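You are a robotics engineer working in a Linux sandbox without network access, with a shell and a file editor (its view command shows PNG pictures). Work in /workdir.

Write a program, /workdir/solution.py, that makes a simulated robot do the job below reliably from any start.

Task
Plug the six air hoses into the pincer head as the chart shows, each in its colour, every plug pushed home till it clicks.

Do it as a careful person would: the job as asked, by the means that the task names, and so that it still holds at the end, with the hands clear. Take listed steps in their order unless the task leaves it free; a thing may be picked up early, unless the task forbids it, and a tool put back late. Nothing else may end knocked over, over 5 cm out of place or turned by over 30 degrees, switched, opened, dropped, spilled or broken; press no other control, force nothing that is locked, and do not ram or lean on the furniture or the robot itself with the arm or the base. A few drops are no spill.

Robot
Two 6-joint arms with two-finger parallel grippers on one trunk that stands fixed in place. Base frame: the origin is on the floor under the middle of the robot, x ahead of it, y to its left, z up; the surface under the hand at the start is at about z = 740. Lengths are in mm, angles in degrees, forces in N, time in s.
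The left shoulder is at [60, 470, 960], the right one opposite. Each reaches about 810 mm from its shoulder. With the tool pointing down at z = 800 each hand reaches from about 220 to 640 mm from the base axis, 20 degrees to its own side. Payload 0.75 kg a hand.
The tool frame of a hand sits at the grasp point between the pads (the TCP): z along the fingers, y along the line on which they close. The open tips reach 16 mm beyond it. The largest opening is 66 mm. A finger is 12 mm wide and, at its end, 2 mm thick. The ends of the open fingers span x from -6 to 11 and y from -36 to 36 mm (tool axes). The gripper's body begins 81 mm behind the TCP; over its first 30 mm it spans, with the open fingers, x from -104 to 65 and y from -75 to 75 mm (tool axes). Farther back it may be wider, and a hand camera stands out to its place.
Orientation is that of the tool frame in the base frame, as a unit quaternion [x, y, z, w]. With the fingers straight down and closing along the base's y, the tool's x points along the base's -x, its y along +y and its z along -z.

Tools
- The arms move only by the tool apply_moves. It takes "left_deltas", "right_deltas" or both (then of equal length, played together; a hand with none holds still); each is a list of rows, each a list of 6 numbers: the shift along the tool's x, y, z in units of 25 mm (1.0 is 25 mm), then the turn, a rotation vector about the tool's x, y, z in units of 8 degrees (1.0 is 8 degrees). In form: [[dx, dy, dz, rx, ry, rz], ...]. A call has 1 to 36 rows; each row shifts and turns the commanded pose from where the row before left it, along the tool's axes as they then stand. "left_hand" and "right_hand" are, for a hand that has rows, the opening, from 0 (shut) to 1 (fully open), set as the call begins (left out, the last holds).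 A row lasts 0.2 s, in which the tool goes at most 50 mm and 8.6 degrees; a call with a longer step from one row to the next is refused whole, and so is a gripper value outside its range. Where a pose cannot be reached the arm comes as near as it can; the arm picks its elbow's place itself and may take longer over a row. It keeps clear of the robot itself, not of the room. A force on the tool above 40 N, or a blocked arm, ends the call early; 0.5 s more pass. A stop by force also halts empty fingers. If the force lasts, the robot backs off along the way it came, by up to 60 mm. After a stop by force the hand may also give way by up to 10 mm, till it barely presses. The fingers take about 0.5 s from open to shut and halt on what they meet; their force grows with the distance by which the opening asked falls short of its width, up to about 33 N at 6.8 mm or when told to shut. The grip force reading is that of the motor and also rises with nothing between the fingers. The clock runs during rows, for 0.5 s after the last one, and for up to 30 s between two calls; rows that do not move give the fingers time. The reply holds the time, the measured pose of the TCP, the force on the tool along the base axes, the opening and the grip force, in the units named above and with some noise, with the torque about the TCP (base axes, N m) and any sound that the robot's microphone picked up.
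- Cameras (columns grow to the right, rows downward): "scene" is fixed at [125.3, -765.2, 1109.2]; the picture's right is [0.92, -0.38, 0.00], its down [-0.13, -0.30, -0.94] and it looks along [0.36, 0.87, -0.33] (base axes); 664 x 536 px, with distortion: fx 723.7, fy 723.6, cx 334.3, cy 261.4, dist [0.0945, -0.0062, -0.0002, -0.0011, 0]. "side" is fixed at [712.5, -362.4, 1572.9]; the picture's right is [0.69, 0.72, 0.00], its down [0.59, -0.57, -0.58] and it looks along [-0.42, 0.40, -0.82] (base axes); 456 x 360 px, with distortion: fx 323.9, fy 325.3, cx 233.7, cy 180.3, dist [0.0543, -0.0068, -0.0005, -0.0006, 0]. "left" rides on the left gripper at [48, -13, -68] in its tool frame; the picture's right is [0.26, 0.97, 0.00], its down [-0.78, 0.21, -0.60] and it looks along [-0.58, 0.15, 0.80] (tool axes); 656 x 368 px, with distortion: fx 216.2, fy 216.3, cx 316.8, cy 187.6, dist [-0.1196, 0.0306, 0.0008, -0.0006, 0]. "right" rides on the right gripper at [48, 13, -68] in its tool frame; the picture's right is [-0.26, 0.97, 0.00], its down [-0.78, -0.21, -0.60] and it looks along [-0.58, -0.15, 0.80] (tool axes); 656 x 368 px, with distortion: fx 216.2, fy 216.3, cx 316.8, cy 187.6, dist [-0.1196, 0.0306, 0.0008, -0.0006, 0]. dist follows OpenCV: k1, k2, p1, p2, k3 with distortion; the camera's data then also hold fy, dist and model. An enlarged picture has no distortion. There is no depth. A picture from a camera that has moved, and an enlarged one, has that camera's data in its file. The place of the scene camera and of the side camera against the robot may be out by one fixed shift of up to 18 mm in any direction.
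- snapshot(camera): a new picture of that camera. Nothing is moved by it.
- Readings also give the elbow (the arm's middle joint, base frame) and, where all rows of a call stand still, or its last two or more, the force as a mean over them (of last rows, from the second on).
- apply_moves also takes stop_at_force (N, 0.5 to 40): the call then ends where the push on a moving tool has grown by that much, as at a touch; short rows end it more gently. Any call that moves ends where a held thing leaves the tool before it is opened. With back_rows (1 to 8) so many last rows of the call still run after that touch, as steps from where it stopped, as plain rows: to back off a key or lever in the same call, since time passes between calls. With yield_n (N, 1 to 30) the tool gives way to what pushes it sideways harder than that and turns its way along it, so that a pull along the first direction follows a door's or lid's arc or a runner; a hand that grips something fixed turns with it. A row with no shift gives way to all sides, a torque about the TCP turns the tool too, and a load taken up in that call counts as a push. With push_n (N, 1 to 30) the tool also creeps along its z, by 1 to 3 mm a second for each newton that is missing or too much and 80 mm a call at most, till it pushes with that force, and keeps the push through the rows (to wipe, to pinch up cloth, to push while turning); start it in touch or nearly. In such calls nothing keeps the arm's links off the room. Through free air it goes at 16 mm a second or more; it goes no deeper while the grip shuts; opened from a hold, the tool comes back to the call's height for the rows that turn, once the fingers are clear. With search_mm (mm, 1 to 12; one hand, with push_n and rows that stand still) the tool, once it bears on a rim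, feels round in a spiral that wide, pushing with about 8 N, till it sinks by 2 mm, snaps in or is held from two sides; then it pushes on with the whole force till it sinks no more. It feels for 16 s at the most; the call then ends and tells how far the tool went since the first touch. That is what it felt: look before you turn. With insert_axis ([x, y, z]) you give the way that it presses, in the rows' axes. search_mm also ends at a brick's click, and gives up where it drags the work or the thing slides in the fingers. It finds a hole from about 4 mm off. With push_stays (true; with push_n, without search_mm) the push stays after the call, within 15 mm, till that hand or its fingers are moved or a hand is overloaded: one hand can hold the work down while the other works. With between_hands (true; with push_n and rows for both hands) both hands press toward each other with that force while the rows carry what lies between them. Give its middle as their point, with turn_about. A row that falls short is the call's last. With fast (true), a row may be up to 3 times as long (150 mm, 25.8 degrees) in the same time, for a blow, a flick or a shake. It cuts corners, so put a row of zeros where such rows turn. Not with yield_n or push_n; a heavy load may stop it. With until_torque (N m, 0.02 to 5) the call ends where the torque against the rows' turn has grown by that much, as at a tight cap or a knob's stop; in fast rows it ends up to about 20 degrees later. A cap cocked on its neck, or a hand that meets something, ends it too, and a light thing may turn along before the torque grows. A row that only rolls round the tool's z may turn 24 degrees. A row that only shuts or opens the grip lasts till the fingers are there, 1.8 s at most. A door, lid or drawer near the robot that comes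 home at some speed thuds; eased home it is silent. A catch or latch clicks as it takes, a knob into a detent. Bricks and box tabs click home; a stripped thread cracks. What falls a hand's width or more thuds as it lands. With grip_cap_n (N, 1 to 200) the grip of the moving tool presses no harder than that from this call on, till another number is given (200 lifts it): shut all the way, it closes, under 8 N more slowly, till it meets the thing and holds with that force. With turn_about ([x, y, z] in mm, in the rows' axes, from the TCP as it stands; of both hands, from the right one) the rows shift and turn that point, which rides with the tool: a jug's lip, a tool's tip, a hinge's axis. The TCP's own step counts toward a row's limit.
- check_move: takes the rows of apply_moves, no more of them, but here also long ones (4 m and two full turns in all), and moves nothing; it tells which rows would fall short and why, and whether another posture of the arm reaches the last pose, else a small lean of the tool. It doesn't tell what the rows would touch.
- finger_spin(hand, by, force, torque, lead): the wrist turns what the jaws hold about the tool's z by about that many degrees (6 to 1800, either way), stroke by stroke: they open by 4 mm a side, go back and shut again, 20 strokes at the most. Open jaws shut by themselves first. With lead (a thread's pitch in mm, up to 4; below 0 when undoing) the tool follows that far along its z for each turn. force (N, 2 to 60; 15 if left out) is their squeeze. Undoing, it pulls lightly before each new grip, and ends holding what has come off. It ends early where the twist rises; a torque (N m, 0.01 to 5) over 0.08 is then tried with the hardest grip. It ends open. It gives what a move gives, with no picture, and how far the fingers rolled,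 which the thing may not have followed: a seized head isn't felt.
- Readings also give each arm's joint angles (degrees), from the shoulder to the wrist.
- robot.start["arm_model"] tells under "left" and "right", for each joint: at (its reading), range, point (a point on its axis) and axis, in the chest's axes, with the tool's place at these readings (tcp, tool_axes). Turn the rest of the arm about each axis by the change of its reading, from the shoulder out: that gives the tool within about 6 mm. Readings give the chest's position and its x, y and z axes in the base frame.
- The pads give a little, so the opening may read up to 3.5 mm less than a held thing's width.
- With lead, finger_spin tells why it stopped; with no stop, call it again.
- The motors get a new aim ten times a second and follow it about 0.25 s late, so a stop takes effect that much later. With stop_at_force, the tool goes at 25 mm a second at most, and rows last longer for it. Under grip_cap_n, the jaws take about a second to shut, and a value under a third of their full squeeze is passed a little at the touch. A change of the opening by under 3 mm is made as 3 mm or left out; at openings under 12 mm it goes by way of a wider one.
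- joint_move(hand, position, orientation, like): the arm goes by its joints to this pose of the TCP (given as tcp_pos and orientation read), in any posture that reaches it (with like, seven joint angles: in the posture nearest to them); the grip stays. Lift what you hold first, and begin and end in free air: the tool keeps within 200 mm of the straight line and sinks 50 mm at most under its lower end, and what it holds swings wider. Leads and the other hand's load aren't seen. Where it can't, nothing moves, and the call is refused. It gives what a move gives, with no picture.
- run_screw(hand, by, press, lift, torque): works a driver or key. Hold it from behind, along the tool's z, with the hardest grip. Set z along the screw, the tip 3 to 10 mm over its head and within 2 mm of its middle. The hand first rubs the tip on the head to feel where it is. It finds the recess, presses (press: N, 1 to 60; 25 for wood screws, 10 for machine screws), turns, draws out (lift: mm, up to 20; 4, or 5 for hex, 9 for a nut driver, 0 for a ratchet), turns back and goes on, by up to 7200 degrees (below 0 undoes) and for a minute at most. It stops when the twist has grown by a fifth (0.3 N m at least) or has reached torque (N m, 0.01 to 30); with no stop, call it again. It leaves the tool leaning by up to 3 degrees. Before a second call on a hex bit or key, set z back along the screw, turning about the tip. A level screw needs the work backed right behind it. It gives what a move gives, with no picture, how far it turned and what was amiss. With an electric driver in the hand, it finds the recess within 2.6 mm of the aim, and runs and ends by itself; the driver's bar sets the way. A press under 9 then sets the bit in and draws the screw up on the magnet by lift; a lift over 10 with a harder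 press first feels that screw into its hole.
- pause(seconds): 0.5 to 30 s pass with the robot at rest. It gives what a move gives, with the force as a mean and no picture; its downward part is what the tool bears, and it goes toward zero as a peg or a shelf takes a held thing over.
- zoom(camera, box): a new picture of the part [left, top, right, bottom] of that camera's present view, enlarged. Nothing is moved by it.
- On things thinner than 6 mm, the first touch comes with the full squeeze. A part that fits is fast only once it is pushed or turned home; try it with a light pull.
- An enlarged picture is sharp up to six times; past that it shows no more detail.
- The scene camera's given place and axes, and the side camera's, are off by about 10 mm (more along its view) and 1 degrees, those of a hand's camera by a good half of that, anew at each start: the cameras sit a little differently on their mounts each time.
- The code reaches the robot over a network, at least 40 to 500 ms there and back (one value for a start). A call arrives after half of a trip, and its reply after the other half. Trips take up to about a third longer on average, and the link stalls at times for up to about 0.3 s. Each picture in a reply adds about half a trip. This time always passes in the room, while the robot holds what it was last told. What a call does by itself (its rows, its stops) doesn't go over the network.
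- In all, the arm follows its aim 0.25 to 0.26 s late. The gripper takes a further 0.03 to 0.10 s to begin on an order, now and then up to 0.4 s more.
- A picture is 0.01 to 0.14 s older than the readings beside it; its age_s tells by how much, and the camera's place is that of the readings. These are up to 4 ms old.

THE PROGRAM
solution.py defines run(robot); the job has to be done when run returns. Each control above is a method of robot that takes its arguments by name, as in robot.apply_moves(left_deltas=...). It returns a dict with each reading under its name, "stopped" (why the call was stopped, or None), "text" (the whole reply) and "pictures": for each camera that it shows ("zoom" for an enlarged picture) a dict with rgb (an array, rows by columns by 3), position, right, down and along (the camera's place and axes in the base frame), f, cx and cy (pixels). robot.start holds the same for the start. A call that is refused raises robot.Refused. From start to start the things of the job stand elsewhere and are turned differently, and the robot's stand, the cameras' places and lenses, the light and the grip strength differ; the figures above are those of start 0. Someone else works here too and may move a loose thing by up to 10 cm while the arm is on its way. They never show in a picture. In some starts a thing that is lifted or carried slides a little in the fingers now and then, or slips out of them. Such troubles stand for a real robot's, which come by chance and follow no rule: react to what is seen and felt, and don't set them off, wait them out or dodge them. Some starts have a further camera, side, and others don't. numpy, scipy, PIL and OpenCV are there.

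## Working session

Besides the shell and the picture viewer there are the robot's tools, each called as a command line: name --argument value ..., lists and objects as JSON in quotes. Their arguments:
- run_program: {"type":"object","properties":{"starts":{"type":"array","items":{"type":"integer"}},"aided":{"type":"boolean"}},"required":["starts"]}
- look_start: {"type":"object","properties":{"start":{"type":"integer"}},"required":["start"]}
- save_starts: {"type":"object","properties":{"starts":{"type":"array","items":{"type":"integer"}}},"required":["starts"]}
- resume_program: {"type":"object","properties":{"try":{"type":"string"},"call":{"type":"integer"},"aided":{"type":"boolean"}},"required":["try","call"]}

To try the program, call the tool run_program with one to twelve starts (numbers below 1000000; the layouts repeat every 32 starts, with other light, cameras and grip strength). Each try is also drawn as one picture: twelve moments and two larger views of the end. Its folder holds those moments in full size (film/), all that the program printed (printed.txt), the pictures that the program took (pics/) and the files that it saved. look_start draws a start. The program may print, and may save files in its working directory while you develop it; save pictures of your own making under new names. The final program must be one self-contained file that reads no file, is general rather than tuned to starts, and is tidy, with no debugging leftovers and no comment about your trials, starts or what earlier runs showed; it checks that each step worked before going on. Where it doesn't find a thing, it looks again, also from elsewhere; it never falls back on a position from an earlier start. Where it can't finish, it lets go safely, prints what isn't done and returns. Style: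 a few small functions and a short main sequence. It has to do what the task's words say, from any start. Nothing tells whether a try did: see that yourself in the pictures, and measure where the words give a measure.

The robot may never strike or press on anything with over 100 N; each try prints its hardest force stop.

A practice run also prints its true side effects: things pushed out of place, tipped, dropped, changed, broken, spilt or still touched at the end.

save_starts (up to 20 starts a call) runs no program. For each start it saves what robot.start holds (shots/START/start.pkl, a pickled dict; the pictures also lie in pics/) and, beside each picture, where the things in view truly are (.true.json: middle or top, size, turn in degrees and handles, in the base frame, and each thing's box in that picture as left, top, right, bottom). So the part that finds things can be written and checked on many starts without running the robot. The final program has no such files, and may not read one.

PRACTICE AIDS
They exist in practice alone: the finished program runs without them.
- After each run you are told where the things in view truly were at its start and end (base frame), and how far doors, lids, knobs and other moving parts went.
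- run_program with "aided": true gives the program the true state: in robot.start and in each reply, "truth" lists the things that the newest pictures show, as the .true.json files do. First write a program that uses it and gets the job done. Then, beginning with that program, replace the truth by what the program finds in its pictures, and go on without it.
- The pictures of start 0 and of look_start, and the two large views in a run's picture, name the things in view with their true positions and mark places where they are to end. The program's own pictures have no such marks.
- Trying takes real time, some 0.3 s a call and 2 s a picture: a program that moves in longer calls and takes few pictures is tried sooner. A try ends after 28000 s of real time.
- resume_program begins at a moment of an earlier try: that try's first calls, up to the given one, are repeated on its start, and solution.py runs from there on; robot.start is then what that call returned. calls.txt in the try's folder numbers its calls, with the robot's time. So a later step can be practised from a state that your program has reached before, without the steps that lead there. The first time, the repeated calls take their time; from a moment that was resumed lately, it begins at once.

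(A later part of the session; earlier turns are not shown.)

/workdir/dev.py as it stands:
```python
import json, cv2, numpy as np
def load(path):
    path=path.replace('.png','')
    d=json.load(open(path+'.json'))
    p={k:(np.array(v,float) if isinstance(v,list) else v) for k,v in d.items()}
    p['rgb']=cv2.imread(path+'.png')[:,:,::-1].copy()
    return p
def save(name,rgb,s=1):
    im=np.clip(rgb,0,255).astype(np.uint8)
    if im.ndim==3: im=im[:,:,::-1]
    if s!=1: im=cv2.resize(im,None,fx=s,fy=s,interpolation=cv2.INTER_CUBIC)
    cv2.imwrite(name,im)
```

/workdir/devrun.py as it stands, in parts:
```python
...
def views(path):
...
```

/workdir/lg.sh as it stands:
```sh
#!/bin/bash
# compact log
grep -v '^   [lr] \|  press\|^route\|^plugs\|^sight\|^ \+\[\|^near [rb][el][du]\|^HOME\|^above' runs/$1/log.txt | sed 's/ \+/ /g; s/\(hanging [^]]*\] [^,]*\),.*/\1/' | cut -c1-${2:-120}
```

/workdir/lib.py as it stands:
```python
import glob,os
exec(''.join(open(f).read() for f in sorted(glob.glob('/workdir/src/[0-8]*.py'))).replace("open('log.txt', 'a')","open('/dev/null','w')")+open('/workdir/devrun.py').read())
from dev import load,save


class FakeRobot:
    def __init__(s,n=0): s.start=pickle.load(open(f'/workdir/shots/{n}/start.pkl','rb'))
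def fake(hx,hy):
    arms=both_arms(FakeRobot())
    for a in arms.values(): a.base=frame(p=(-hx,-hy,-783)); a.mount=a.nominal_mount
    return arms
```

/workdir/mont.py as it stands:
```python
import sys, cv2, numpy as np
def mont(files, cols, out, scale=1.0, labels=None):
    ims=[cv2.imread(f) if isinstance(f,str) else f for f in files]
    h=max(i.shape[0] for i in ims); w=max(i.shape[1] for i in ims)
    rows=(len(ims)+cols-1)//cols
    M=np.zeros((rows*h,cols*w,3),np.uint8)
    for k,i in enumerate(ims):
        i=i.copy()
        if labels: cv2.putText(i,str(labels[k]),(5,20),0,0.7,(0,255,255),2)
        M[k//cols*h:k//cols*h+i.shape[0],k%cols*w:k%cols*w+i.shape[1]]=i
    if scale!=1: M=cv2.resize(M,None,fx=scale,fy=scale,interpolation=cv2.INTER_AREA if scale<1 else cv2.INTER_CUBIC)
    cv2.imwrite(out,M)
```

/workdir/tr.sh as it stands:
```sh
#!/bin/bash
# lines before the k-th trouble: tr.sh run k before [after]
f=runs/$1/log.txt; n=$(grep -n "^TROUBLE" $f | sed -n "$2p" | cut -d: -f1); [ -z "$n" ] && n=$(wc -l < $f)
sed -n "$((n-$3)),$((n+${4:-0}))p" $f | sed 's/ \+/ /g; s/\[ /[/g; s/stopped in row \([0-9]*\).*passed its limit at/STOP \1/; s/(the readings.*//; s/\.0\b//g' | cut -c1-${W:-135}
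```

View /workdir/v/a.png

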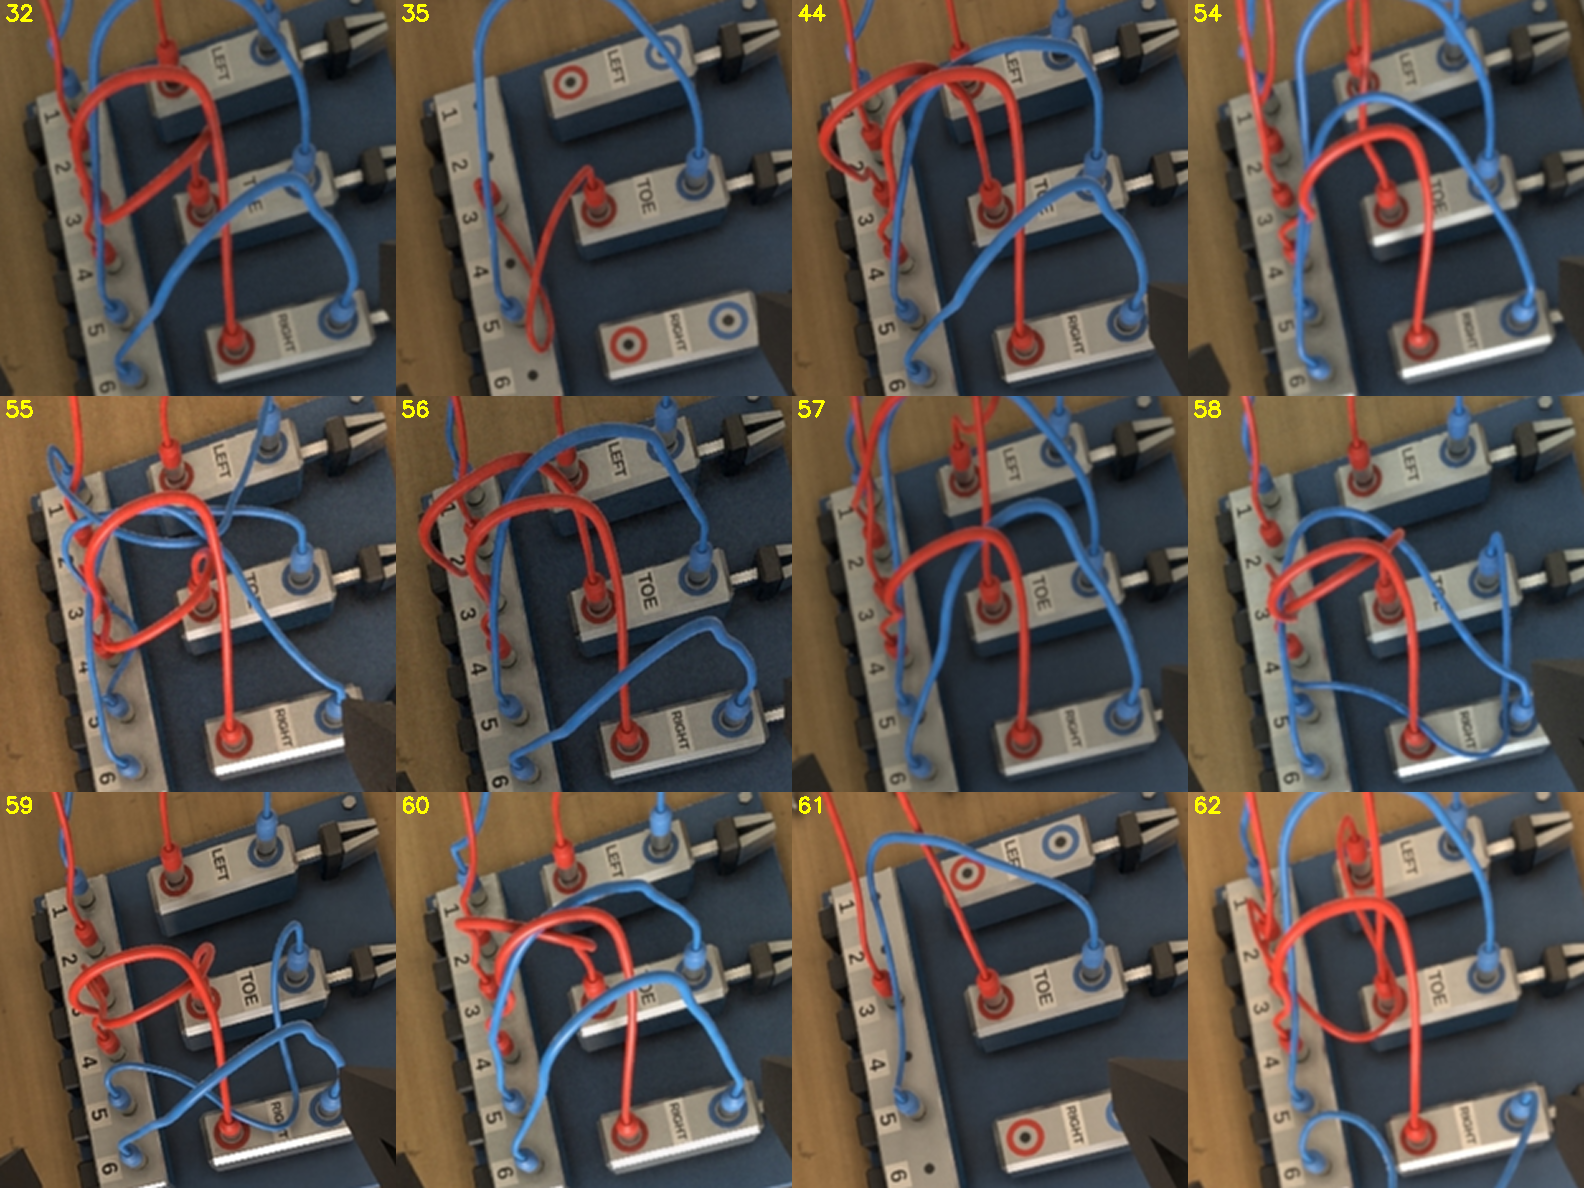

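```bash
cd /workdir && W=150 ./tr.sh 046_start61 1 42 45; cat kv.py | head -30
```

```text
 l 898.5 p [-1.8 -20.7 35.8] e [-5. 5.9 -21.2] F [-0.2 0.1 -3.2] q [60 39 94 -80 29 106] w 12.6 stops so far: 2, the hardest at 40 N
 press -14 sunk -7.2 [0. 0. 0.] 4
 l 902.8 p [1.1 -25.3 54.2] e [-4. 3.4 -16.6] F [1.3 -3. -2.5] q [60 38 93 -79 29 104] w 12.6 stops so far: 2, the hardest at 40 N
 press -18 sunk -25.6 [0. 0. 0.] 4
 l 904.3 p [-8.1 -17.5 40.8] e [-3.4 1. -13.4] F [2.8 -4.2 -3.6] q [60 38 94 -74 29 100] w 12.6 stops so far: 2, the hardest at 40 N
 press 0 sunk -12.2 [-0. 0. 0.] 0
 l 906.5 p [-7.1 -16.8 74.8] e [-2.7 1.6 -4.4] F [1.5 -2.8 -2.8] q [60 34 94 -68 30 93] w 12.6 stops so far: 2, the hardest at 40 N
PORT 2 left -70 10 906.5
route left 34 lift 46 46 0
 l 914.5 p [-17.1 103.1 170.1] e [0. -3.9 4. ] F [5.7 -4. -1. ] q [30 9 114 63 33 -87] w 12.6 stops so far: 2, the hardest at 40 N
 r 914.5 p [-97.1 43.4 223.6] e [-0.5 -4.4 -4.6] F [-3.4 -7.1 -1. ] q [63 25 77 0 30 -1] w 65.5 stops so far: 2, the hardest at 40 N
 l 915.9 p [-17.2 103.3 170.1] e [-0.1 -3.7 4. ] F [5.1 -4.1 -1.3] q [30 9 114 63 33 -87] w 12.6 stops so far: 2, the hardest at 40 N
 r 915.9 p [-97.1 43.6 223.7] e [-0.5 -4.2 -4.5] F [-3.1 -6.2 -0.4] q [63 25 77 0 30 -1] w 65.5 stops so far: 2, the hardest at 40 N
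held [7.9 0.3 12. ] tip [25.3 -0.2 23.8] ang 34.2 -1.5 [0.43, 0.43, 0.43]
 l 921.1 p [-15. 105.9 59.4] e [2.9 -1.4 11.1] F [0.1 -0.8 1.9] q [28 25 123 114 37 -147] w 12.6 stops so far: 2, the hardest at 40 N
 l 923.2 p [-0.8 63.2 43.9] e [-0.9 5.4 -4.4] F [-4.1 3.4 2.5] q [33 31 114 115 33 -143] w 12.6 stops so far: 2, the hardest at 40 N
 l 925.3 p [-2. 65.2 36.8] e [0.5 0.2 -0.4] F [-3.6 2.2 1.9] q [33 32 114 116 32 -144] w 12.6 stops so far: 2, the hardest at 40 N
above [0.2 0.4 2.5]
 l 927.1 p [-2.5 64.2 32.4] e [0. -0.7 1.1] F [-4.7 5.9 5.7] q [33 33 114 117 33 -146] w 12.6 stops so far: 2, the hardest at 40 N
 l 928.7 p [-2.4 63.9 30.6] e [2.2 -3.5 6.5] F [-4. 4. 7.4] q [33 33 114 117 34 -146] w 12.6 stops so far: 2, the hardest at 40 N
 press 4 sunk 1.8 [0. 0. 0.] 0
 l 930.2 p [-2.4 63.7 30.5] e [0. -0.5 -0.1] F [-4.9 4.5 4.3] q [33 33 114 117 33 -146] w 12.6 stops so far: 2, the hardest at 40 N
 press 0 sunk 1.9 [-0. 0. 0.] 0
 l 931.8 p [-2.4 63.3 27.9] e [4.4 -6.9 13. ] F [-1.5 1.4 10.2] q [33 34 114 117 33 -147] w 12.6 stops so far: 2, the hardest at 40 N
 press 8 sunk 2.5 [0. 0. 0.] 0
 l 933.3 p [-2.4 63.4 27.1] e [6.3 -11.1 22.1] F [-4.3 4. 17.4] q [33 34 114 118 33 -147] w 12.6 stops so far: 2, the hardest at 40 N
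 press 12 sunk 3.3 [-0. 0.2 0. ] 0
 l 934.8 p [-2.3 63.4 27.1] e [0.2 -0.3 0. ] F [-4.1 5. 5.1] q [33 34 114 118 34 -147] w 12.6 stops so far: 2, the hardest at 40 N
 press 0 sunk 3.3 [-0. 0. 0.] 0
started [0.3 -1.5 -7.1]
 l 937 p [-2.2 63.5 27.1] e [0.1 0.1 -0. ] F [-0.3 0.6 -0.2] q [33 34 114 118 34 -148] w 27.4 stops so far: 2, the hardest at 40 N
 l 938.9 p [-20.4 106.8 84.1] e [-0.5 -3.1 -6.7] F [3.8 -2.4 -4.1] q [28 20 123 105 35 -137] w 27.4 stops so far: 2, the hardest at 40 N
stands [0.6 -2.6 -0.8] 0.62
 r 947.4 p [46.9 -344.4 155. ] e [-3.1 15.6 5. ] F [0.3 -1.1 1.2] q [5 18 99 46 66 69] w 65.5 stops so far: 2, the hardest at 40 N
 r 949.2 p [49.1 -356.6 151.8] e [-0.9 3.4 1.8] F [-3. -0. 1.1] q [3 19 99 47 68 71] w 65.5 stops so far: 2, the hardest at 40 N
PORT 2 left -70 10 949.2
 l 951.7 p [-16.4 108.3 88.5] e [-0.7 5.1 -4.4] F [0.2 0.8 -3.9] q [30 19 118 83 29 -112] w 21.6 stops so far: 2, the hardest at 40 N
 l 953.9 p [-0.1 64.4 73.6] e [1.7 -0.4 9.5] F [-2.7 3.4 2.4] q [34 26 111 88 26 -113] w 21.6 stops so far: 2, the hardest at 40 N
 l 956 p [5.7 62.4 65.4] e [7.4 -2.4 9.3] F [0.4 0.5 5.3] q [34 27 110 90 26 -116] w 21.6 stops so far: 2, the hardest at 40 N
 l 958 p [-0.1 63.9 59.3] e [1.7 -0.8 3.2] F [2.5 0. 6.7] q [34 28 111 91 26 -117] w 21.2 stops so far: 2, the hardest at 40 N
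 l 960.2 p [-0.3 65.5 57.8] e [1.4 0.7 1.7] F [1.6 -0.2 6.7] q [34 28 111 90 26 -116] w 21.2 stops so far: 2, the hardest at 40 N
 l 961.9 p [-6.4 59.9 57.2] e [-6.1 -5.6 -0.5] F [-0.2 -0.1 7.2] q [35 28 111 90 26 -116] w 0 stops so far: 2, the hardest at 40 N
TROUBLE the plug has come out of port 2 961.9
 l 964.1 p [-4.1 61. 58.3] e [2.4 1.2 1.1] F [1.2 -0.3 0.9] q [35 28 111 90 26 -116] w 27.7 stops so far: 2, the hardest at 40 N
 l 966.2 p [-24.2 103.6 111.8] e [-5.2 0.4 -16.4] F [3.7 -1.5 -3.2] q [31 15 117 73 31 -101] w 28.1 stops so far: 2, the hardest at 40 N
PORT LEFT red left -70 3 966.2
route left 5 lift 25 0 25
 l 968.8 p [49.4 138.4 70.9] e [-2. 0.6 4.9] F [-4.5 1.5 1.1] q [21 27 108 77 35 -112] w 32 stops so far: 2, the hardest at 40 N
 l 971.5 p [64.1 112.8 39.4] e [2.3 3.6 0.9] F [-3.5 2.3 2.7] q [24 34 102 80 33 -113] w 32 stops so far: 2, the hardest at 40 N
 l 973.6 p [69.4 97.6 33.1] e [4. -1.8 3.9] F [-0.1 0.7 1.5] q [25 37 99 81 32 -114] w 32 stops so far: 2, the hardest at 40 N
 l 975.7 p [65.9 99.5 29.5] e [0.5 0.1 0.4] F [1. 1. 2.3] q [25 37 100 82 32 -114] w 32 stops so far: 2, the hardest at 40 N
 l 977.6 p [65.6 99.7 28.9] e [-0.3 0.2 -0.6] F [0.4 0.7 3.3] q [25 37 100 82 32 -115] w 12.2 stops so far: 2, the hardest at 40 N
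shut [8.2 -0. 13.9] [7.5 -0. 6.7]
 l 979.1 p [65.3 99.7 29.1] e [-3.8 3.3 -11.2] F [-0.3 0.5 -3.9] q [25 37 100 82 32 -114] w 12.2 stops so far: 2, the hardest at 40 N
 press -6 sunk -0.2 [0. 0. 0.] 0
 l 983.3 p [65.8 99.3 30.2] e [-5.7 5.1 -17.4] F [-1.1 1.2 -5.4] q [25 37 100 82 33 -114] w 12.6 stops so far: 2, the hardest at 40 N
 press -10 sunk -1.2 [0. 0. 0.] 2
 l 987.4 p [69.8 93.3 42.2] e [-3.8 1.2 -13.5] F [3.8 -1.9 -3. ] q [26 36 99 83 33 -113] w 12.6 stops so far: 2, the hardest at 40 N
 press -14 sunk -13.2 [0. 0. 0.] 4
 l 988.9 p [64.2 98.3 34.1] e [-1.4 -1.4 -8.1] F [4.5 -2.1 -2.6] q [26 36 100 79 32 -111] w 12.6 stops so far: 2, the hardest at 40 N
 press 0 sunk -5.1 [-0. 0. 0.] 0
 l 991.1 p [61.6 99.8 73.2] e [-3.8 0.4 -6. ] F [2.4 -2.9 -3.8] q [26 31 100 71 34 -102] w 12.6 stops so far: 2, the hardest at 40 N
 l 995 p [-24.4 194.3 231. ] e [-2.4 2.9 1. ] F [0.7 -0.1 -3.1] q [32 6 92 3 73 -109] w 12.6 stops so far: 2, the hardest at 40 N
 l 1003 p [-30.6 193.4 551.7] e [-8.6 2. 6.7] F [-4.6 1.8 -7.6] q [24 -2 50 20 85 -110] w 12.6 stops so far: 2, the hardest at 40 N
 l 1011 p [-44.2 -64.7 520.8] e [4.3 0.7 -0.4] F [-2.7 3.8 -2.4] q [45 14 60 61 41 -148] w 12.6 stops so far: 2, the hardest at 40 N
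 r 1018.3 p [-148.6 -126.1 277.8] e [3.6 -1.1 -5.8] F [1.8 3.8 0.3] q [68 -8 111 -32 36 44] w 65.5 stops so far: 2, the hardest at 40 N
 r 1027 p [-90.7 -148.8 290.9] e [-3.3 1.8 7.3] F [-1.4 -0.4 1.6] q [39 -2 103 45 50 -67] w 65.5 stops so far: 2, the hardest at 40 N
hanging [-84.7 -48.7 215. ] [red[-75.8 -142.3 234.8]h-75p-76s0.17, red[-22.9 -73.2 142.4]h-67p-52s0.23, red[-21.4 -86.5 142.2]h165p-38s0.21, red[-45.8
 r 1041.7 p [-148.9 -123.9 341.3] e [3.3 1.2 -7.3] F [3.2 5.6 2.4] q [68 -9 100 -24 46 34] w 65.5 stops so far: 2, the hardest at 40 N
 r 1049.4 p [-91.4 -152.7 353.6] e [-4. -2. 5.] F [-2.9 -1.4 -0.6] q [39 -4 93 39 59 -56] w 65.5 stops so far: 2, the hardest at 40 N
hanging [-84.7 -48.7 280. ] [red[-116.5 -137.9 296.1]h74p-53s0.18, red[-111.8 -147. 286.3]h44p-49s0.11, red[-113.7 -136.7 288.9]h97p-7s0.16, red[-50. 
 r 1062.8 p [-147.7 -124.4 278.6] e [4.6 0.7 -5. ] F [3.1 5.7 1.3] q [67 -7 110 -30 36 41] w 65.5 stops so far: 2, the hardest at 40 N
 r 1089.5 p [-91.3 -149.9 291.3] e [-4. 0.7 7.7] F [-0.5 0.7 2.3] q [39 -3 104 46 49 -68] w 65.5 stops so far: 2, the hardest at 40 N
hanging [-84.7 -48.7 215. ] [red[-80. -142.8 237.2]h-25p-68s0.18, red[-106.4 -95.3 213.6]h162p-30s0.19, red[-49.1 -99.8 170. ]h129p-67s0.18, red[-107.
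 r 1102.7 p [-149. -123.7 390.2] e [3.3 1.3 -13.4] F [1.3 0.4 -2.9] q [68 -8 89 -21 57 28] w 65.5 stops so far: 2, the hardest at 40 N
 r 1110 p [-90.5 -152.6 412.3] e [-3.1 -2. 8.7] F [-4.4 -2.6 -3.5] q [38 -3 81 36 67 -49] w 65.5 stops so far: 2, the hardest at 40 N
hanging [-84.7 -48.7 335. ] [red[-81. -128.4 317. ]h159p-77s0.18, red[-81. -128.4 317. ]h159p-77s0.18, red[-61.6 -101.4 293.8]h77p-45s0.18, red[-8.3 -
 r 1123.4 p [-147.3 -125. 228.3] e [5. 0. 4.7] F [0.5 -0.1 2.7] q [68 -5 118 -43 27 55] w 65.5 stops so far: 2, the hardest at 40 N
 r 1133 p [-89.9 -148.2 223.7] e [-2.6 2.5 0.1] F [-0.1 1.1 2.5] q [39 2 111 53 42 -79] w 65.5 stops so far: 2, the hardest at 40 N
hanging [-84.7 -48.7 155. ] [red[-78.1 -63.8 104.5]h-43p-42s0.24, red[-46.3 -56.8 72.6]h176p-49s0.21, red[-79. -52.5 125.6]h27p-74s0.20, red[-52.9 -87
TROUBLE the hose's free end was not seen 1133
 l 1150.9 p [-46.1 -68.6 515.1] e [2.4 -3.3 -6.1] F [6. -5.9 3.4] q [45 14 60 62 41 -148] w 12.6 stops so far: 2, the hardest at 40 N
 r 1156.8 p [-149. -125.2 277.7] e [3.2 -0.2 -5.9] F [3. 4.8 1.1] q [68 -8 111 -31 36 42] w 65.5 stops so far: 2, the hardest at 40 N
 r 1165.3 p [-91. -150.2 290.8] e [-3.6 0.5 7.2] F [-1.1 -0.1 1.9] q [39 -3 104 45 49 -66] w 65.5 stops so far: 2, the hardest at 40 N
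hanging [-84.7 -48.7 215. ] [red[-78.4 -142.6 233.5]h-3p-67s0.20, red[-23.7 -73.8 143.3]h-61p-52s0.23, red[-20.1 -86. 141.3]h167p-37s0.21, red[-27.8 -
 r 1180.3 p [-149.5 -124.6 342.5] e [2.7 0.5 -6.1] F [3. 5.3 2.4] q [68 -9 100 -24 47 33] w 65.5 stops so far: 2, the hardest at 40 N
 r 1188 p [-90.8 -153.1 351.6] e [-3.5 -2.5 3. ] F [-3.1 -1.7 -0.6] q [38 -4 93 39 59 -57] w 65.5 stops so far: 2, the hardest at 40 N
hanging [-84.7 -48.7 280. ] [red[-112.8 -140.6 291.1]h62p-50s0.13, red[-59.2 -115.5 258.4]h81p-45s0.22, red[-53.1 -53.9 212.3]h-52p-70s0.23, red[-56.3
# kv.py cols run:tag:index ... : kept views
import sys,cv2,numpy as np
from lib import *
from mont import mont
ims=[];names=[]
for a in sys.argv[2:]:
    r,tag,idx=a.split(':'); vs=[v for v in views(r) if v[0]==tag]
    for i in idx.split(','):
        t,v,e=vs[int(i)]; im=v.rgb.copy()
        if tag in('held','near'): im=draw(v,e[0])
        ims.append(im[:,:,::-1].copy()); names.append(f'{r[9:]} {tag}{i}')
cols=int(sys.argv[1]); mont(ims,cols,'v/a.png',min(1,2.4/cols),names)
```

View /workdir/runs/046_start61/film.png

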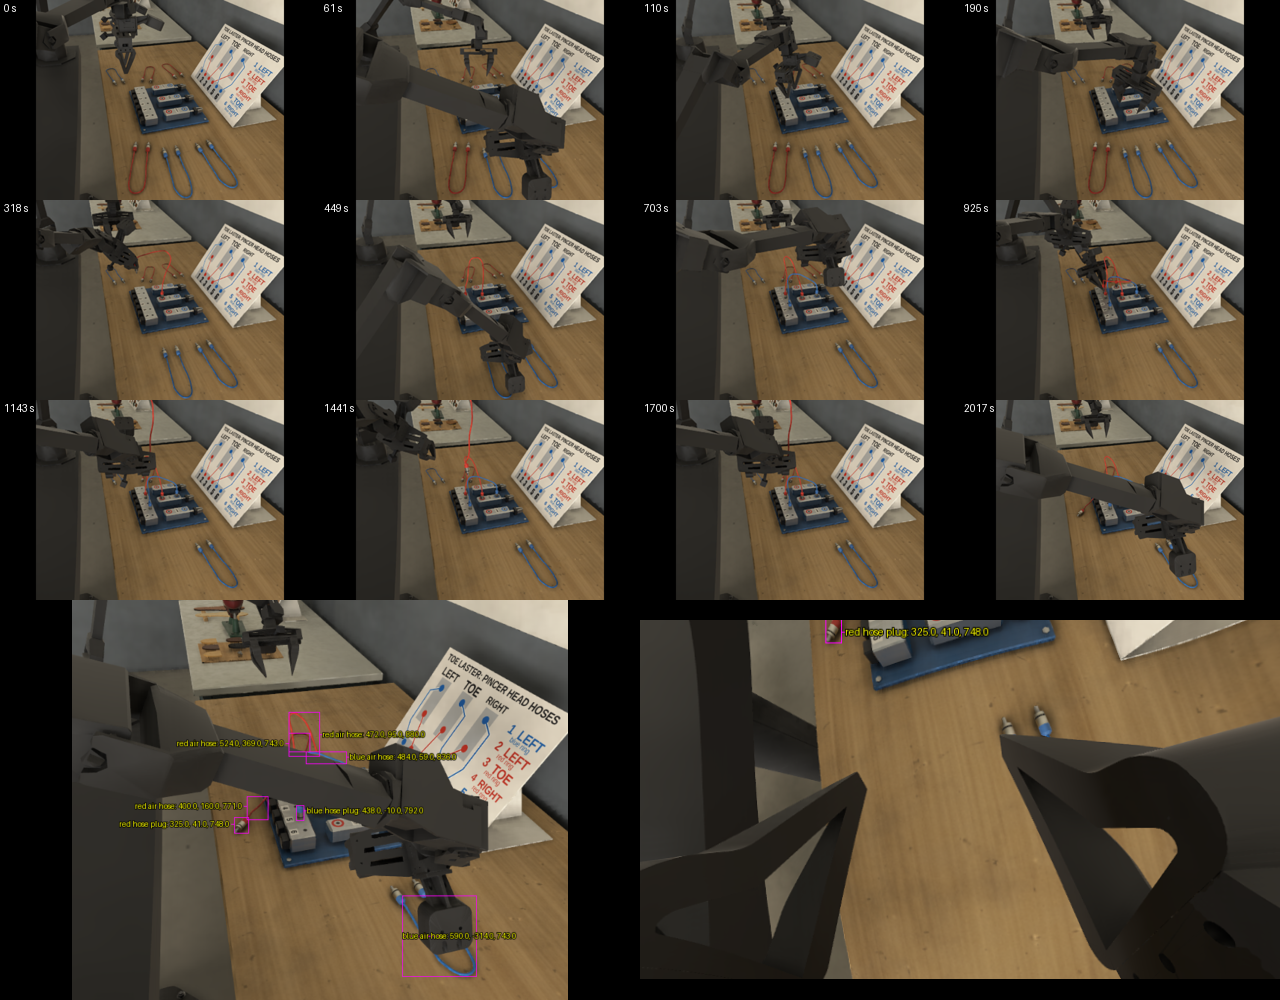

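```bash
cd /workdir && grep -n "STOP\|stopped\|SNAG" runs/046_start61/log.txt | cut -c1-200; python3 - <<'E'
from lib import *
vs=views('046_start61')
for i,v in enumerate(vs[:80]): print(i,v[0],end='; ')
E
cat pk.py; ls runs/046_start61/pics | wc -l; ls runs/046_start61/pics | sed -n 100,125p
```

```text
306:SNAG
310:SNAG
313:   l 671.7 p [67.4 75.4 56.7] e [ -13.3  -29.  -114.4] F [ 2.6 -4.9 -3.5] q [ 30  38  83  38  43 -66] w 28.4 stopped in row 5 (left hand): the force on the tool passed its limit at 40 N (the readi
315:   l 674.9 p [58.  35.4 72. ] e [ 12.2  16.4 -99. ] F [-2.6  1.1 -2. ] q [ 33  36  86  49  36 -70] w 28.4 stopped in row 6 (left hand): the force on the tool passed its limit at 40 N (the readings
0 survey; 1 survey; 2 near; 3 hang; 4 hang; 5 held; 6 held; 7 above; 8 stands; 9 held; 10 held; 11 above; 12 stands; 13 inspect; 14 inspect; 15 survey; 16 survey; 17 near; 18 hang; 19 hang; 20 held; 21 held; 22 above; 23 stands; 24 held; 25 held; 26 above; 27 stands; 28 inspect; 29 inspect; 30 survey; 31 survey; 32 near; 33 hang; 34 hang; 35 held; 36 held; 37 above; 38 stands; 39 held; 40 held; 41 above; 42 stands; 43 held; 44 held; 45 above; 46 stands; 47 hang; 48 hang; 49 hang; 50 hang; 51 hang; 52 hang; 53 hang; 54 hang; 55 hang; 56 hang; 57 hang; 58 hang; 59 hang; 60 hang; 61 hang; 62 hang; 63 hang; 64 hang; 65 hang; 66 hang; 67 hang; 68 hang; 69 hang; 70 hang; 71 hang; 72 hang; 73 hang; 74 hang; 75 hang; 76 hang; 77 hang; 78 hang; 79 hang; import sys,glob,json,cv2,numpy as np
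from mont import mont
# fixed-camera pictures (peeks) of runs: pk.py cols run:slice ...
fs=[]
for a in sys.argv[2:]:
    r,sl=(a.split('@')+[':'])[:2]
    f=[x for x in sorted(glob.glob('runs/'+r+'/pics/*.png'),key=lambda x:int(x.split('/')[-1].split('_')[0])) if '/000_' not in x]
    fixed=[np.array(json.load(open(x))['position']) for x in glob.glob('runs/'+r+'/pics/000_s*.json')]
    f=[x for x in f if min(np.linalg.norm(np.array(json.load(open(x[:-3]+'json'))['position'])-p) for p in fixed)<1]
    print(r,[x.split('/')[-1][:4] for x in f]); g=eval('f['+sl+']') if ':' in sl else [f[int(i)] for i in sl.split(',')]
    fs+=g
cols=int(sys.argv[1]); W=1600//cols
ims=[cv2.imread(x) for x in fs]; ims=[cv2.resize(i,(W,int(W*i.shape[0]/i.shape[1])),interpolation=cv2.INTER_AREA) for i in ims]
mont(ims,cols,'v/a.png',1,[x.split('/')[1][9:]+' '+x.split('/')[-1][:4] for x in fs])
324
202_zoom.png
204_zoom.json
204_zoom.png
205_zoom.json
205_zoom.png
206_zoom.json
206_zoom.png
208_zoom.json
208_zoom.png
222_zoom.json
222_zoom.png
225_zoom.json
225_zoom.png
234_zoom.json
234_zoom.png
235_zoom.json
235_zoom.png
243_zoom.json
243_zoom.png
252_zoom.json
252_zoom.png
255_zoom.json
255_zoom.png
256_zoom.json
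256_zoom.png
265_zoom.json
```

```bash
cd /workdir && sed -n 296,322p runs/046_start61/log.txt | sed 's/ \+/ /g' | cut -c1-130; python3 kv.py 3 046_start61:stands:4,5,6 046_start61:above:6 046_start61:hang:6,7; cp v/a.png v/b.png; python3 pk.py 3 046_start61@2:5
```

```text
 l 653.2 p [130.9 3.1 52. ] e [14.3 -6.7 34.6] F [ 1.6 0.2 17.4] q [ 32 50 67 55 34 -79] w 2.5 
 press 14 sunk 1.0 [-0.4 0.1 0. ] 0
 l 654.8 p [128.8 3.3 51. ] e [19.5 -7.3 45.8] F [-0.6 1.9 22. ] q [ 32 50 67 55 35 -78] w 2.5 
 press 19 sunk 2.1 [-0.9 0.1 0. ] 0
 l 656.3 p [128.2 4.1 47.3] e [ 19.9 -11.3 51.8] F [-0.3 1.1 24.7] q [ 32 51 67 55 35 -79] w 2.5 heard: snap
 press 23 sunk 5.7 [-0.2 -0.1 0. ] 0
 l 657.8 p [130.5 3.8 47.8] e [0.4 0.7 0.5] F [-4.6 4.1 7.1] q [ 32 51 67 56 35 -79] w 2.5 
 press 0 sunk 5.2 [ 0. -0. 0.] 0
 l 660.2 p [130.1 4.3 47.4] e [-0.3 0.5 -0.4] F [-3. 2.3 0.1] q [ 32 51 67 55 35 -79] w 28.4 
 l 662.1 p [102.9 38.7 83.7] e [-12.3 -7.6 -33.9] F [ 9.6 -8.5 -12.2] q [ 30 40 79 54 37 -79] w 28.4 
SNAG
 l 663.4 p [102.7 37.9 81. ] e [-0.2 -0.7 -2.7] F [ 1.2 -0.9 1.3] q [ 30 40 79 54 36 -79] w 28.4 
 l 664.7 p [107.7 18.1 77.3] e [-2.4 2.3 -3.7] F [-6.4 4.3 1.6] q [ 32 43 74 51 37 -74] w 28.4 
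 l 666.9 p [114.6 -23.1 115.9] e [-10.2 5.4 -55.1] F [ -9.6 4.8 -22.4] q [ 33 45 71 75 36 -95] w 28.4 
SNAG
 l 668.1 p [113.8 -23.7 111.6] e [-0.8 -0.6 -4.3] F [-4.4 1.6 -1.3] q [ 33 45 71 74 36 -95] w 28.4 
 l 670.0 p [92.6 54.8 72. ] e [-2.8 -5.3 -9. ] F [ 6.1 -5.7 -5.1] q [ 29 39 84 59 36 -85] w 28.4 
 l 671.7 p [67.4 75.4 56.7] e [ -13.3 -29. -114.4] F [ 2.6 -4.9 -3.5] q [ 30 38 83 38 43 -66] w 28.4 stopped in row 5 (left hand):
 l 673.2 p [88.6 38.8 83.4] e [4.9 7.1 2.4] F [-0.2 -1.3 -0.4] q [ 31 38 83 56 34 -80] w 28.4 stops so far: 1, the hardest at 40 N
 l 674.9 p [58. 35.4 72. ] e [ 12.2 16.4 -99. ] F [-2.6 1.1 -2. ] q [ 33 36 86 49 36 -70] w 28.4 stopped in row 6 (left hand): the
 l 676.6 p [118.8 41.1 84.4] e [-2.9 -3.1 3.4] F [-6.6 2.5 1.4] q [ 29 42 74 52 39 -77] w 28.4 stops so far: 2, the hardest at 40 
 l 678.6 p [158.9 56.2 170.1] e [-0.7 -0.7 -0.9] F [-9.8 3.9 -1. ] q [ 25 43 57 41 53 -64] w 28.4 stops so far: 2, the hardest at 
HOME TOE blue
 l 687.7 p [ 80.1 276.7 148.2] e [ 30.1 -83.3 -1.8] F [ 6.8 -0.2 -1.4] q [ 3 25 89 43 70 30] w 65.9 stops so far: 2, the hardest a
 r 687.7 p [ 49.6 -361.8 150.8] e [-0.4 -1.8 0.8] F [-2.3 -0.4 0.9] q [ 2 19 100 47 67 72] w 65.9 stops so far: 2, the hardest at 
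 l 691.8 p [ 49.3 358.4 143.5] e [-0.7 -1.6 -6.5] F [ 5.6 0.5 -2. ] q [-9 22 96 43 76 64] w 65.9 stops so far: 2, the hardest at 4
 r 691.8 p [ 49.8 -361.6 150.7] e [-0.2 -1.6 0.7] F [-2.8 -0.3 0.8] q [ 2 19 100 47 67 72] w 65.9 stops so far: 2, the hardest at 
046_start61 ['204_', '328_', '431_', '480_', '514_', '548_', '582_', '616_', '649_', '682_']
```

View /workdir/v/b.png

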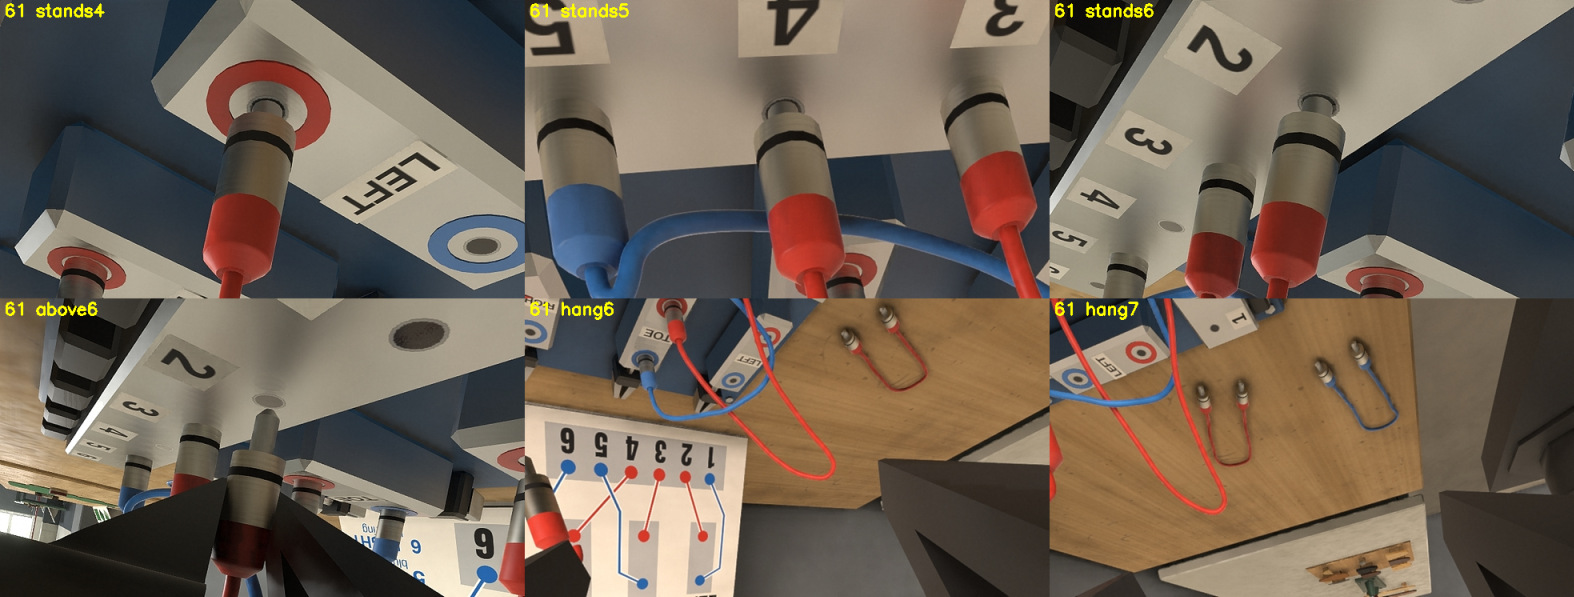

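View /workdir/v/a.png

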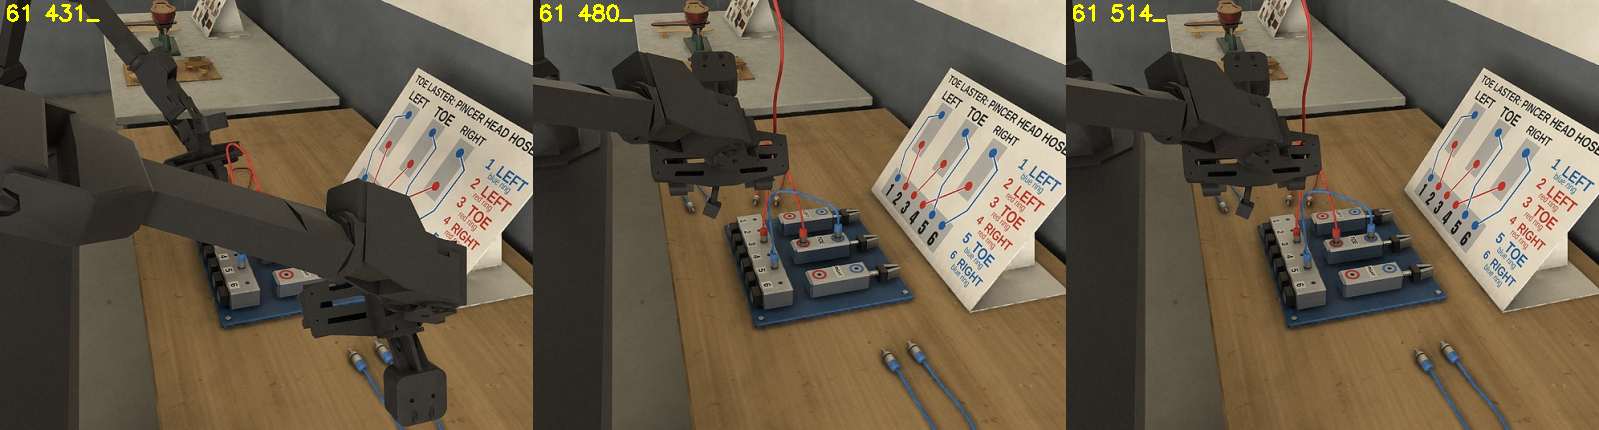

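```bash
cd /workdir && ./lg.sh 046_start35 130 | sed -n '/HOSE (.2/,$p' | head -70; python3 - <<'E'
from lib import *
vs=views('046_start35')
import collections
c=collections.Counter()
for i,v in enumerate(vs):
    if i>28: print(v[0]+str(c[v[0]]),end=' ')
    c[v[0]]+=1
E
python3 pk.py 4 046_start35@2:14
```

```text
HOSE ('2', 'LEFT red') 771.8
near right red[ -73.4 -262.7 -36.2]h87p0s0.51 (42, 8)
shut [ 6.6 -0. 18.2] [7.4 0. 6.7]
TROUBLE stopped in row 5 (right hand): the held thing left the tool; the commanded pose is now the measured one 793.4
near right red[ -76.2 -257.1 -36.2]h89p0s0.51 (42, 8)
shut [ 6.2 -0. 17.8] [7.4 0. 6.7]
hanging [ 21.8 48.1 215. ] [red[ 18.5 124.1 195.3]h-29p-62s0.18
shut [ 4.9 0. 12. ] [7.4 0. 6.7]
PORT LEFT red left -90 4 884.3
held [ 6.3 0.4 12.1] tip [21.5 -0. 26.6] ang 43.7 -1.1 [0.44, 0.45, 0.46]
started [-0.2 0.6 -6.4]
stands [-0.7 2.1 1.9] 0.55
PORT 4 right 90 58 918.4
held [ 6.7 0.1 17.6] tip [23.2 0. 30.6] ang 38.2 -0.1 [0.52, 0.52, 0.52]
TROUBLE the plug did not enter port 4 956.5
PORT 4 right 90 62 959.5
held [ 7.8 -0.4 12.3] tip [28.6 -0.5 15.1] ang 7.5 -0.4 [0.21, 0.46, 0.46]
TROUBLE the plug did not sit properly in the fingers 978.3
PORT LEFT red left -90 4 988.8
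shut [ 8.1 0. 13.3] [ 7.4 -0. 6.7]
hanging [ 21.8 48.1 215. ] [red[ -1.8 -25.6 214.6]h84p-47s0.17
hanging [ 21.8 48.1 280. ] [red[ 94.8 38.6 265. ]h-116p-64s0.72
shut [ 5.5 -0. 9. ] [7.6 0. 6.5]
PORT LEFT red left -90 4 1109.2
held [ 7.5 0.4 12.3] tip [23.8 0.1 25.5] ang 39.1 -0.7 [0.4, 0.41, 0.41]
PECK 0 0.0 [-1. -4.2 -0.2]
PECK 2.2 0.0 [ 1.3 -4.8 -1.1]
PECK 2.2 60.0 [ 2.8 -1.8 -0.4]
PECK 2.2 120.0 [-1.1 -1.5 -0.9]
started [-0.2 -4.6 -5. ]
stands [-0.7 3.4 4.8] 0.53
PORT 4 right 90 66 1215.5
held [ 2.8 0. -4.3] tip [-0.5 -0.1 16.4] ang 98.9 -0.3 [0.08, 0.13, 0.17]
TROUBLE the plug did not sit properly in the fingers 1241.0
PORT LEFT red left -90 4 1251.4
shut [ 7.8 0. 13.3] [7.4 0. 6.7]
hanging [ 21.8 48.1 215. ] [red[ 0.2 -25.7 213.6]h80p-46s0.18
hanging [ 21.8 48.1 280. ] [red[ 74.8 34.5 254.8]h-47p-55s0.46
shut [10.1 0. 14.1] [7.8 0. 6.2]
PORT LEFT red left -90 4 1366.5
held [6.4 0.3 9.7] tip [20.8 0.5 25.1] ang 47.0 0.5 [0.34, 0.34, 0.34]
started [-0.2 -0.9 -7.4]
stands [-0.4 2.6 2.7] 0.56
PORT 4 right 90 59 1413.8
held [ 7.7 -0.3 12.8] tip [25.1 -0.4 24.6] ang 34.2 -0.2 [0.48, 0.5, 0.5]
started [ 0.4 0.8 -7.6]
stands [ 0. 1.2 -0.3] 0.25
TROUBLE the plug did not stay in port 4 1456.7
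PORT LEFT red left -90 4 1469.5
shut [ 9.6 -0. 14. ] [ 7.4 -0. 6.7]
TROUBLE stopped in row 15 (left hand): the force on the tool passed its limit at 40 N (the readings are from after the stop); the 
TROUBLE stopped in row 17 (left hand): the force on the tool passed its limit at 40 N (the readings are from after the stop); the 
TROUBLE stopped in row 16 (left hand): the force on the tool passed its limit at 41 N (the readings are from after the stop); the 
inspect3 survey4 survey5 near2 survey6 survey7 near3 hang4 hang5 held8 held9 above4 stands4 held10 held11 above5 held12 held13 hang6 hang7 hang8 hang9 held14 held15 above6 stands5 held16 held17 hang10 hang11 hang12 hang13 held18 held19 above7 stands6 held20 held21 above8 stands7 046_start35 ['219_', '325_', '336_', '400_', '410_', '507_', '584_', '601_', '603_', '605_']
```

View /workdir/v/a.png

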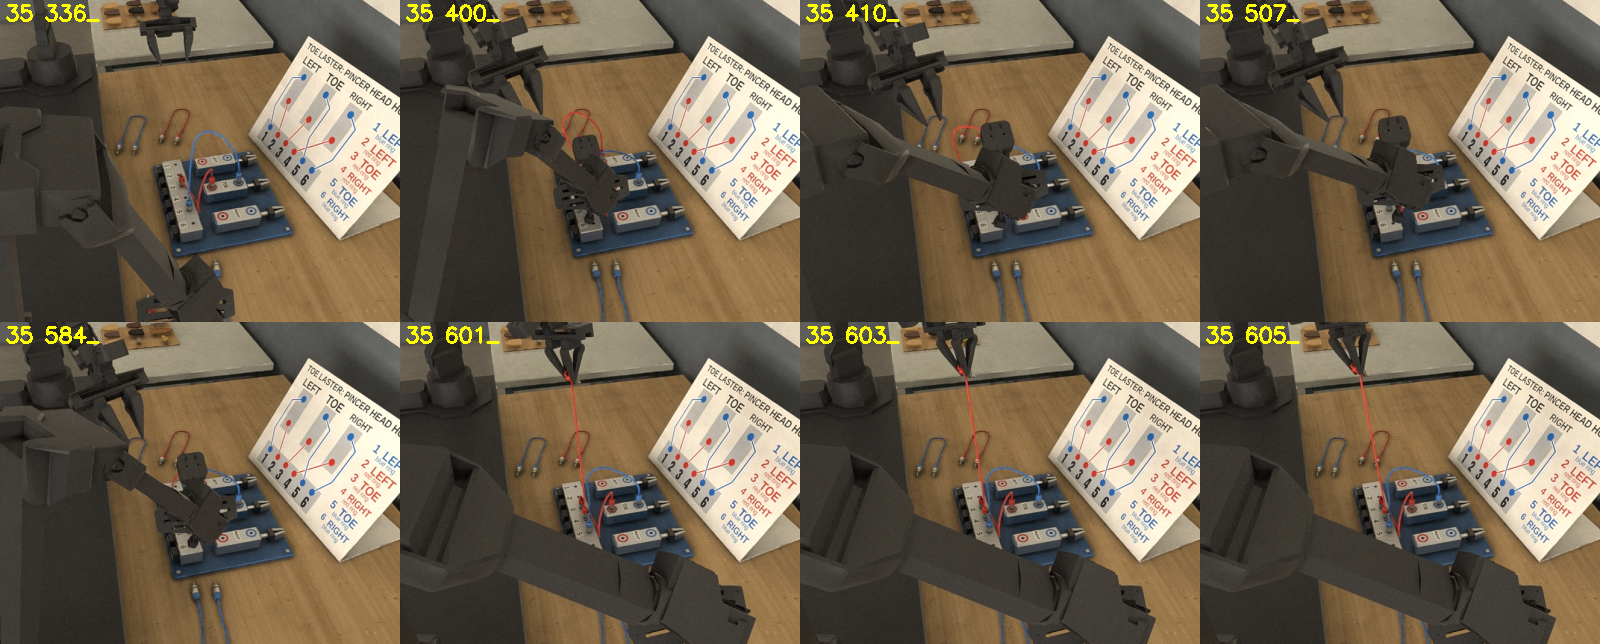

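```bash
cd /workdir && python3 kv.py 4 046_start35:held:10,11 046_start35:above:5 046_start35:held:12,13,16,17,20,21 046_start35:above:8 046_start35:stands:7 046_start35:inspect:3; W=120 ./tr.sh 046_start35 2 26 3
```

```text
 l 916.1 p [66.8 99.2 28.6] e [0.5 -0.8 1.1] F [0.7 -0.3 0.4] q [39 37 100 77 35 -114] w 27.5 
 l 918.4 p [61.9 141. 86.2] e [-4.1 -1.9 -13.5] F [4.8 -4. -3.3] q [35 26 105 66 40 -105] w 27.5 
stands [-0.7 2.1 1.9] 0.55
PORT 4 right 90 58 918.4
 l 922 p [57.5 187.7 213.5] e [-4.9 1.7 -2.7] F [0. -0.6 -3.7] q [30 9 103 50 55 -86] w 27.5 
 r 928.1 p [1. -71.3 178.1] e [1. 2.7 10.5] F [0.5 1.3 2.5] q [38 5 117 61 42 -96] w 12.5 
 l 928.1 p [-90.2 -2.1 235.8] e [3.8 5.4 5.9] F [-1.1 6.1 -0.6] q [73 12 96 -17 26 21] w 27.5 
held [6.7 0.1 17.6] tip [23.2 0. 30.6] ang 38.2 -0.1 [0.52, 0.52, 0.52]
 r 933.9 p [0.4 -73.1 77.2] e [0.3 1.6 -0. ] F [1.2 1.7 2. ] q [36 20 124 89 40 -131] w 12.5 
 r 936.2 p [-1.1 -27.9 47.7] e [-1.2 -8.2 -3.4] F [-2.4 -4.2 3.4] q [42 27 117 95 36 -132] w 12.7 
 r 938.5 p [1.3 -28.8 40. ] e [1.2 0.9 -0.2] F [-3.3 -4.4 4.6] q [42 29 117 97 37 -135] w 12.7 
 r 940.9 p [0.1 -29.7 38.9] e [-0. -0.1 -1.2] F [-3.3 -3.9 4.6] q [42 29 118 97 37 -135] w 12.7 
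above [-0. -0.2 1.7]
 r 943.3 p [0.8 -28.3 35.4] e [0.6 1.4 1.2] F [-3.4 -4. 4.1] q [42 30 117 99 37 -137] w 12.7 
 r 945.1 p [0.9 -27.8 34.2] e [1.3 3.7 6. ] F [-3. -4.2 7.7] q [42 30 117 99 37 -137] w 12.7 
 press 4 sunk 1.2 [0. 0. 0.] 0
 r 946.9 p [0.3 -26.7 34.4] e [-0.4 1.6 0.2] F [-2. -2.6 2.6] q [42 30 117 100 37 -138] w 12.7 
 press 0 sunk 1 [-0. -0. 0.] 0
 r 948.6 p [0.7 -25.6 34. ] e [2.9 7.5 12.9] F [-0.6 -0.6 10.8] q [42 30 117 100 37 -138] w 12.7 
 press 8 sunk 0.4 [0. 0. 0.] 0
 r 950.4 p [0.5 -24.9 33.2] e [3.6 12.5 19.3] F [-1.5 0.8 14.8] q [42 30 117 100 36 -138] w 12.7 
 press 12 sunk 1.2 [-0.2 -0.6 0. ] 0
 r 954.8 p [0.1 -24.6 32.1] e [3.3 12.8 18.9] F [0.2 3.2 12.4] q [42 30 117 100 36 -138] w 12.5 
 press 12 sunk 2.3 [-0.2 -0.6 0. ] 2
 r 956.5 p [-0.6 -25.1 32.5] e [-0.9 1.6 0.4] F [-2.6 -1.5 2.4] q [42 30 117 99 37 -138] w 12.5 
 press 0 sunk 1.9 [-0. -0. 0.] 0
TROUBLE the plug did not enter port 4 956.5
 r 959.5 p [-2.8 -26.4 74. ] e [-2.2 -1.3 -8.5] F [3.4 2.9 -3. ] q [42 23 117 89 36 -124] w 12.5 
PORT 4 right 90 62 959.5
route right 6 lift 42 42 0
```

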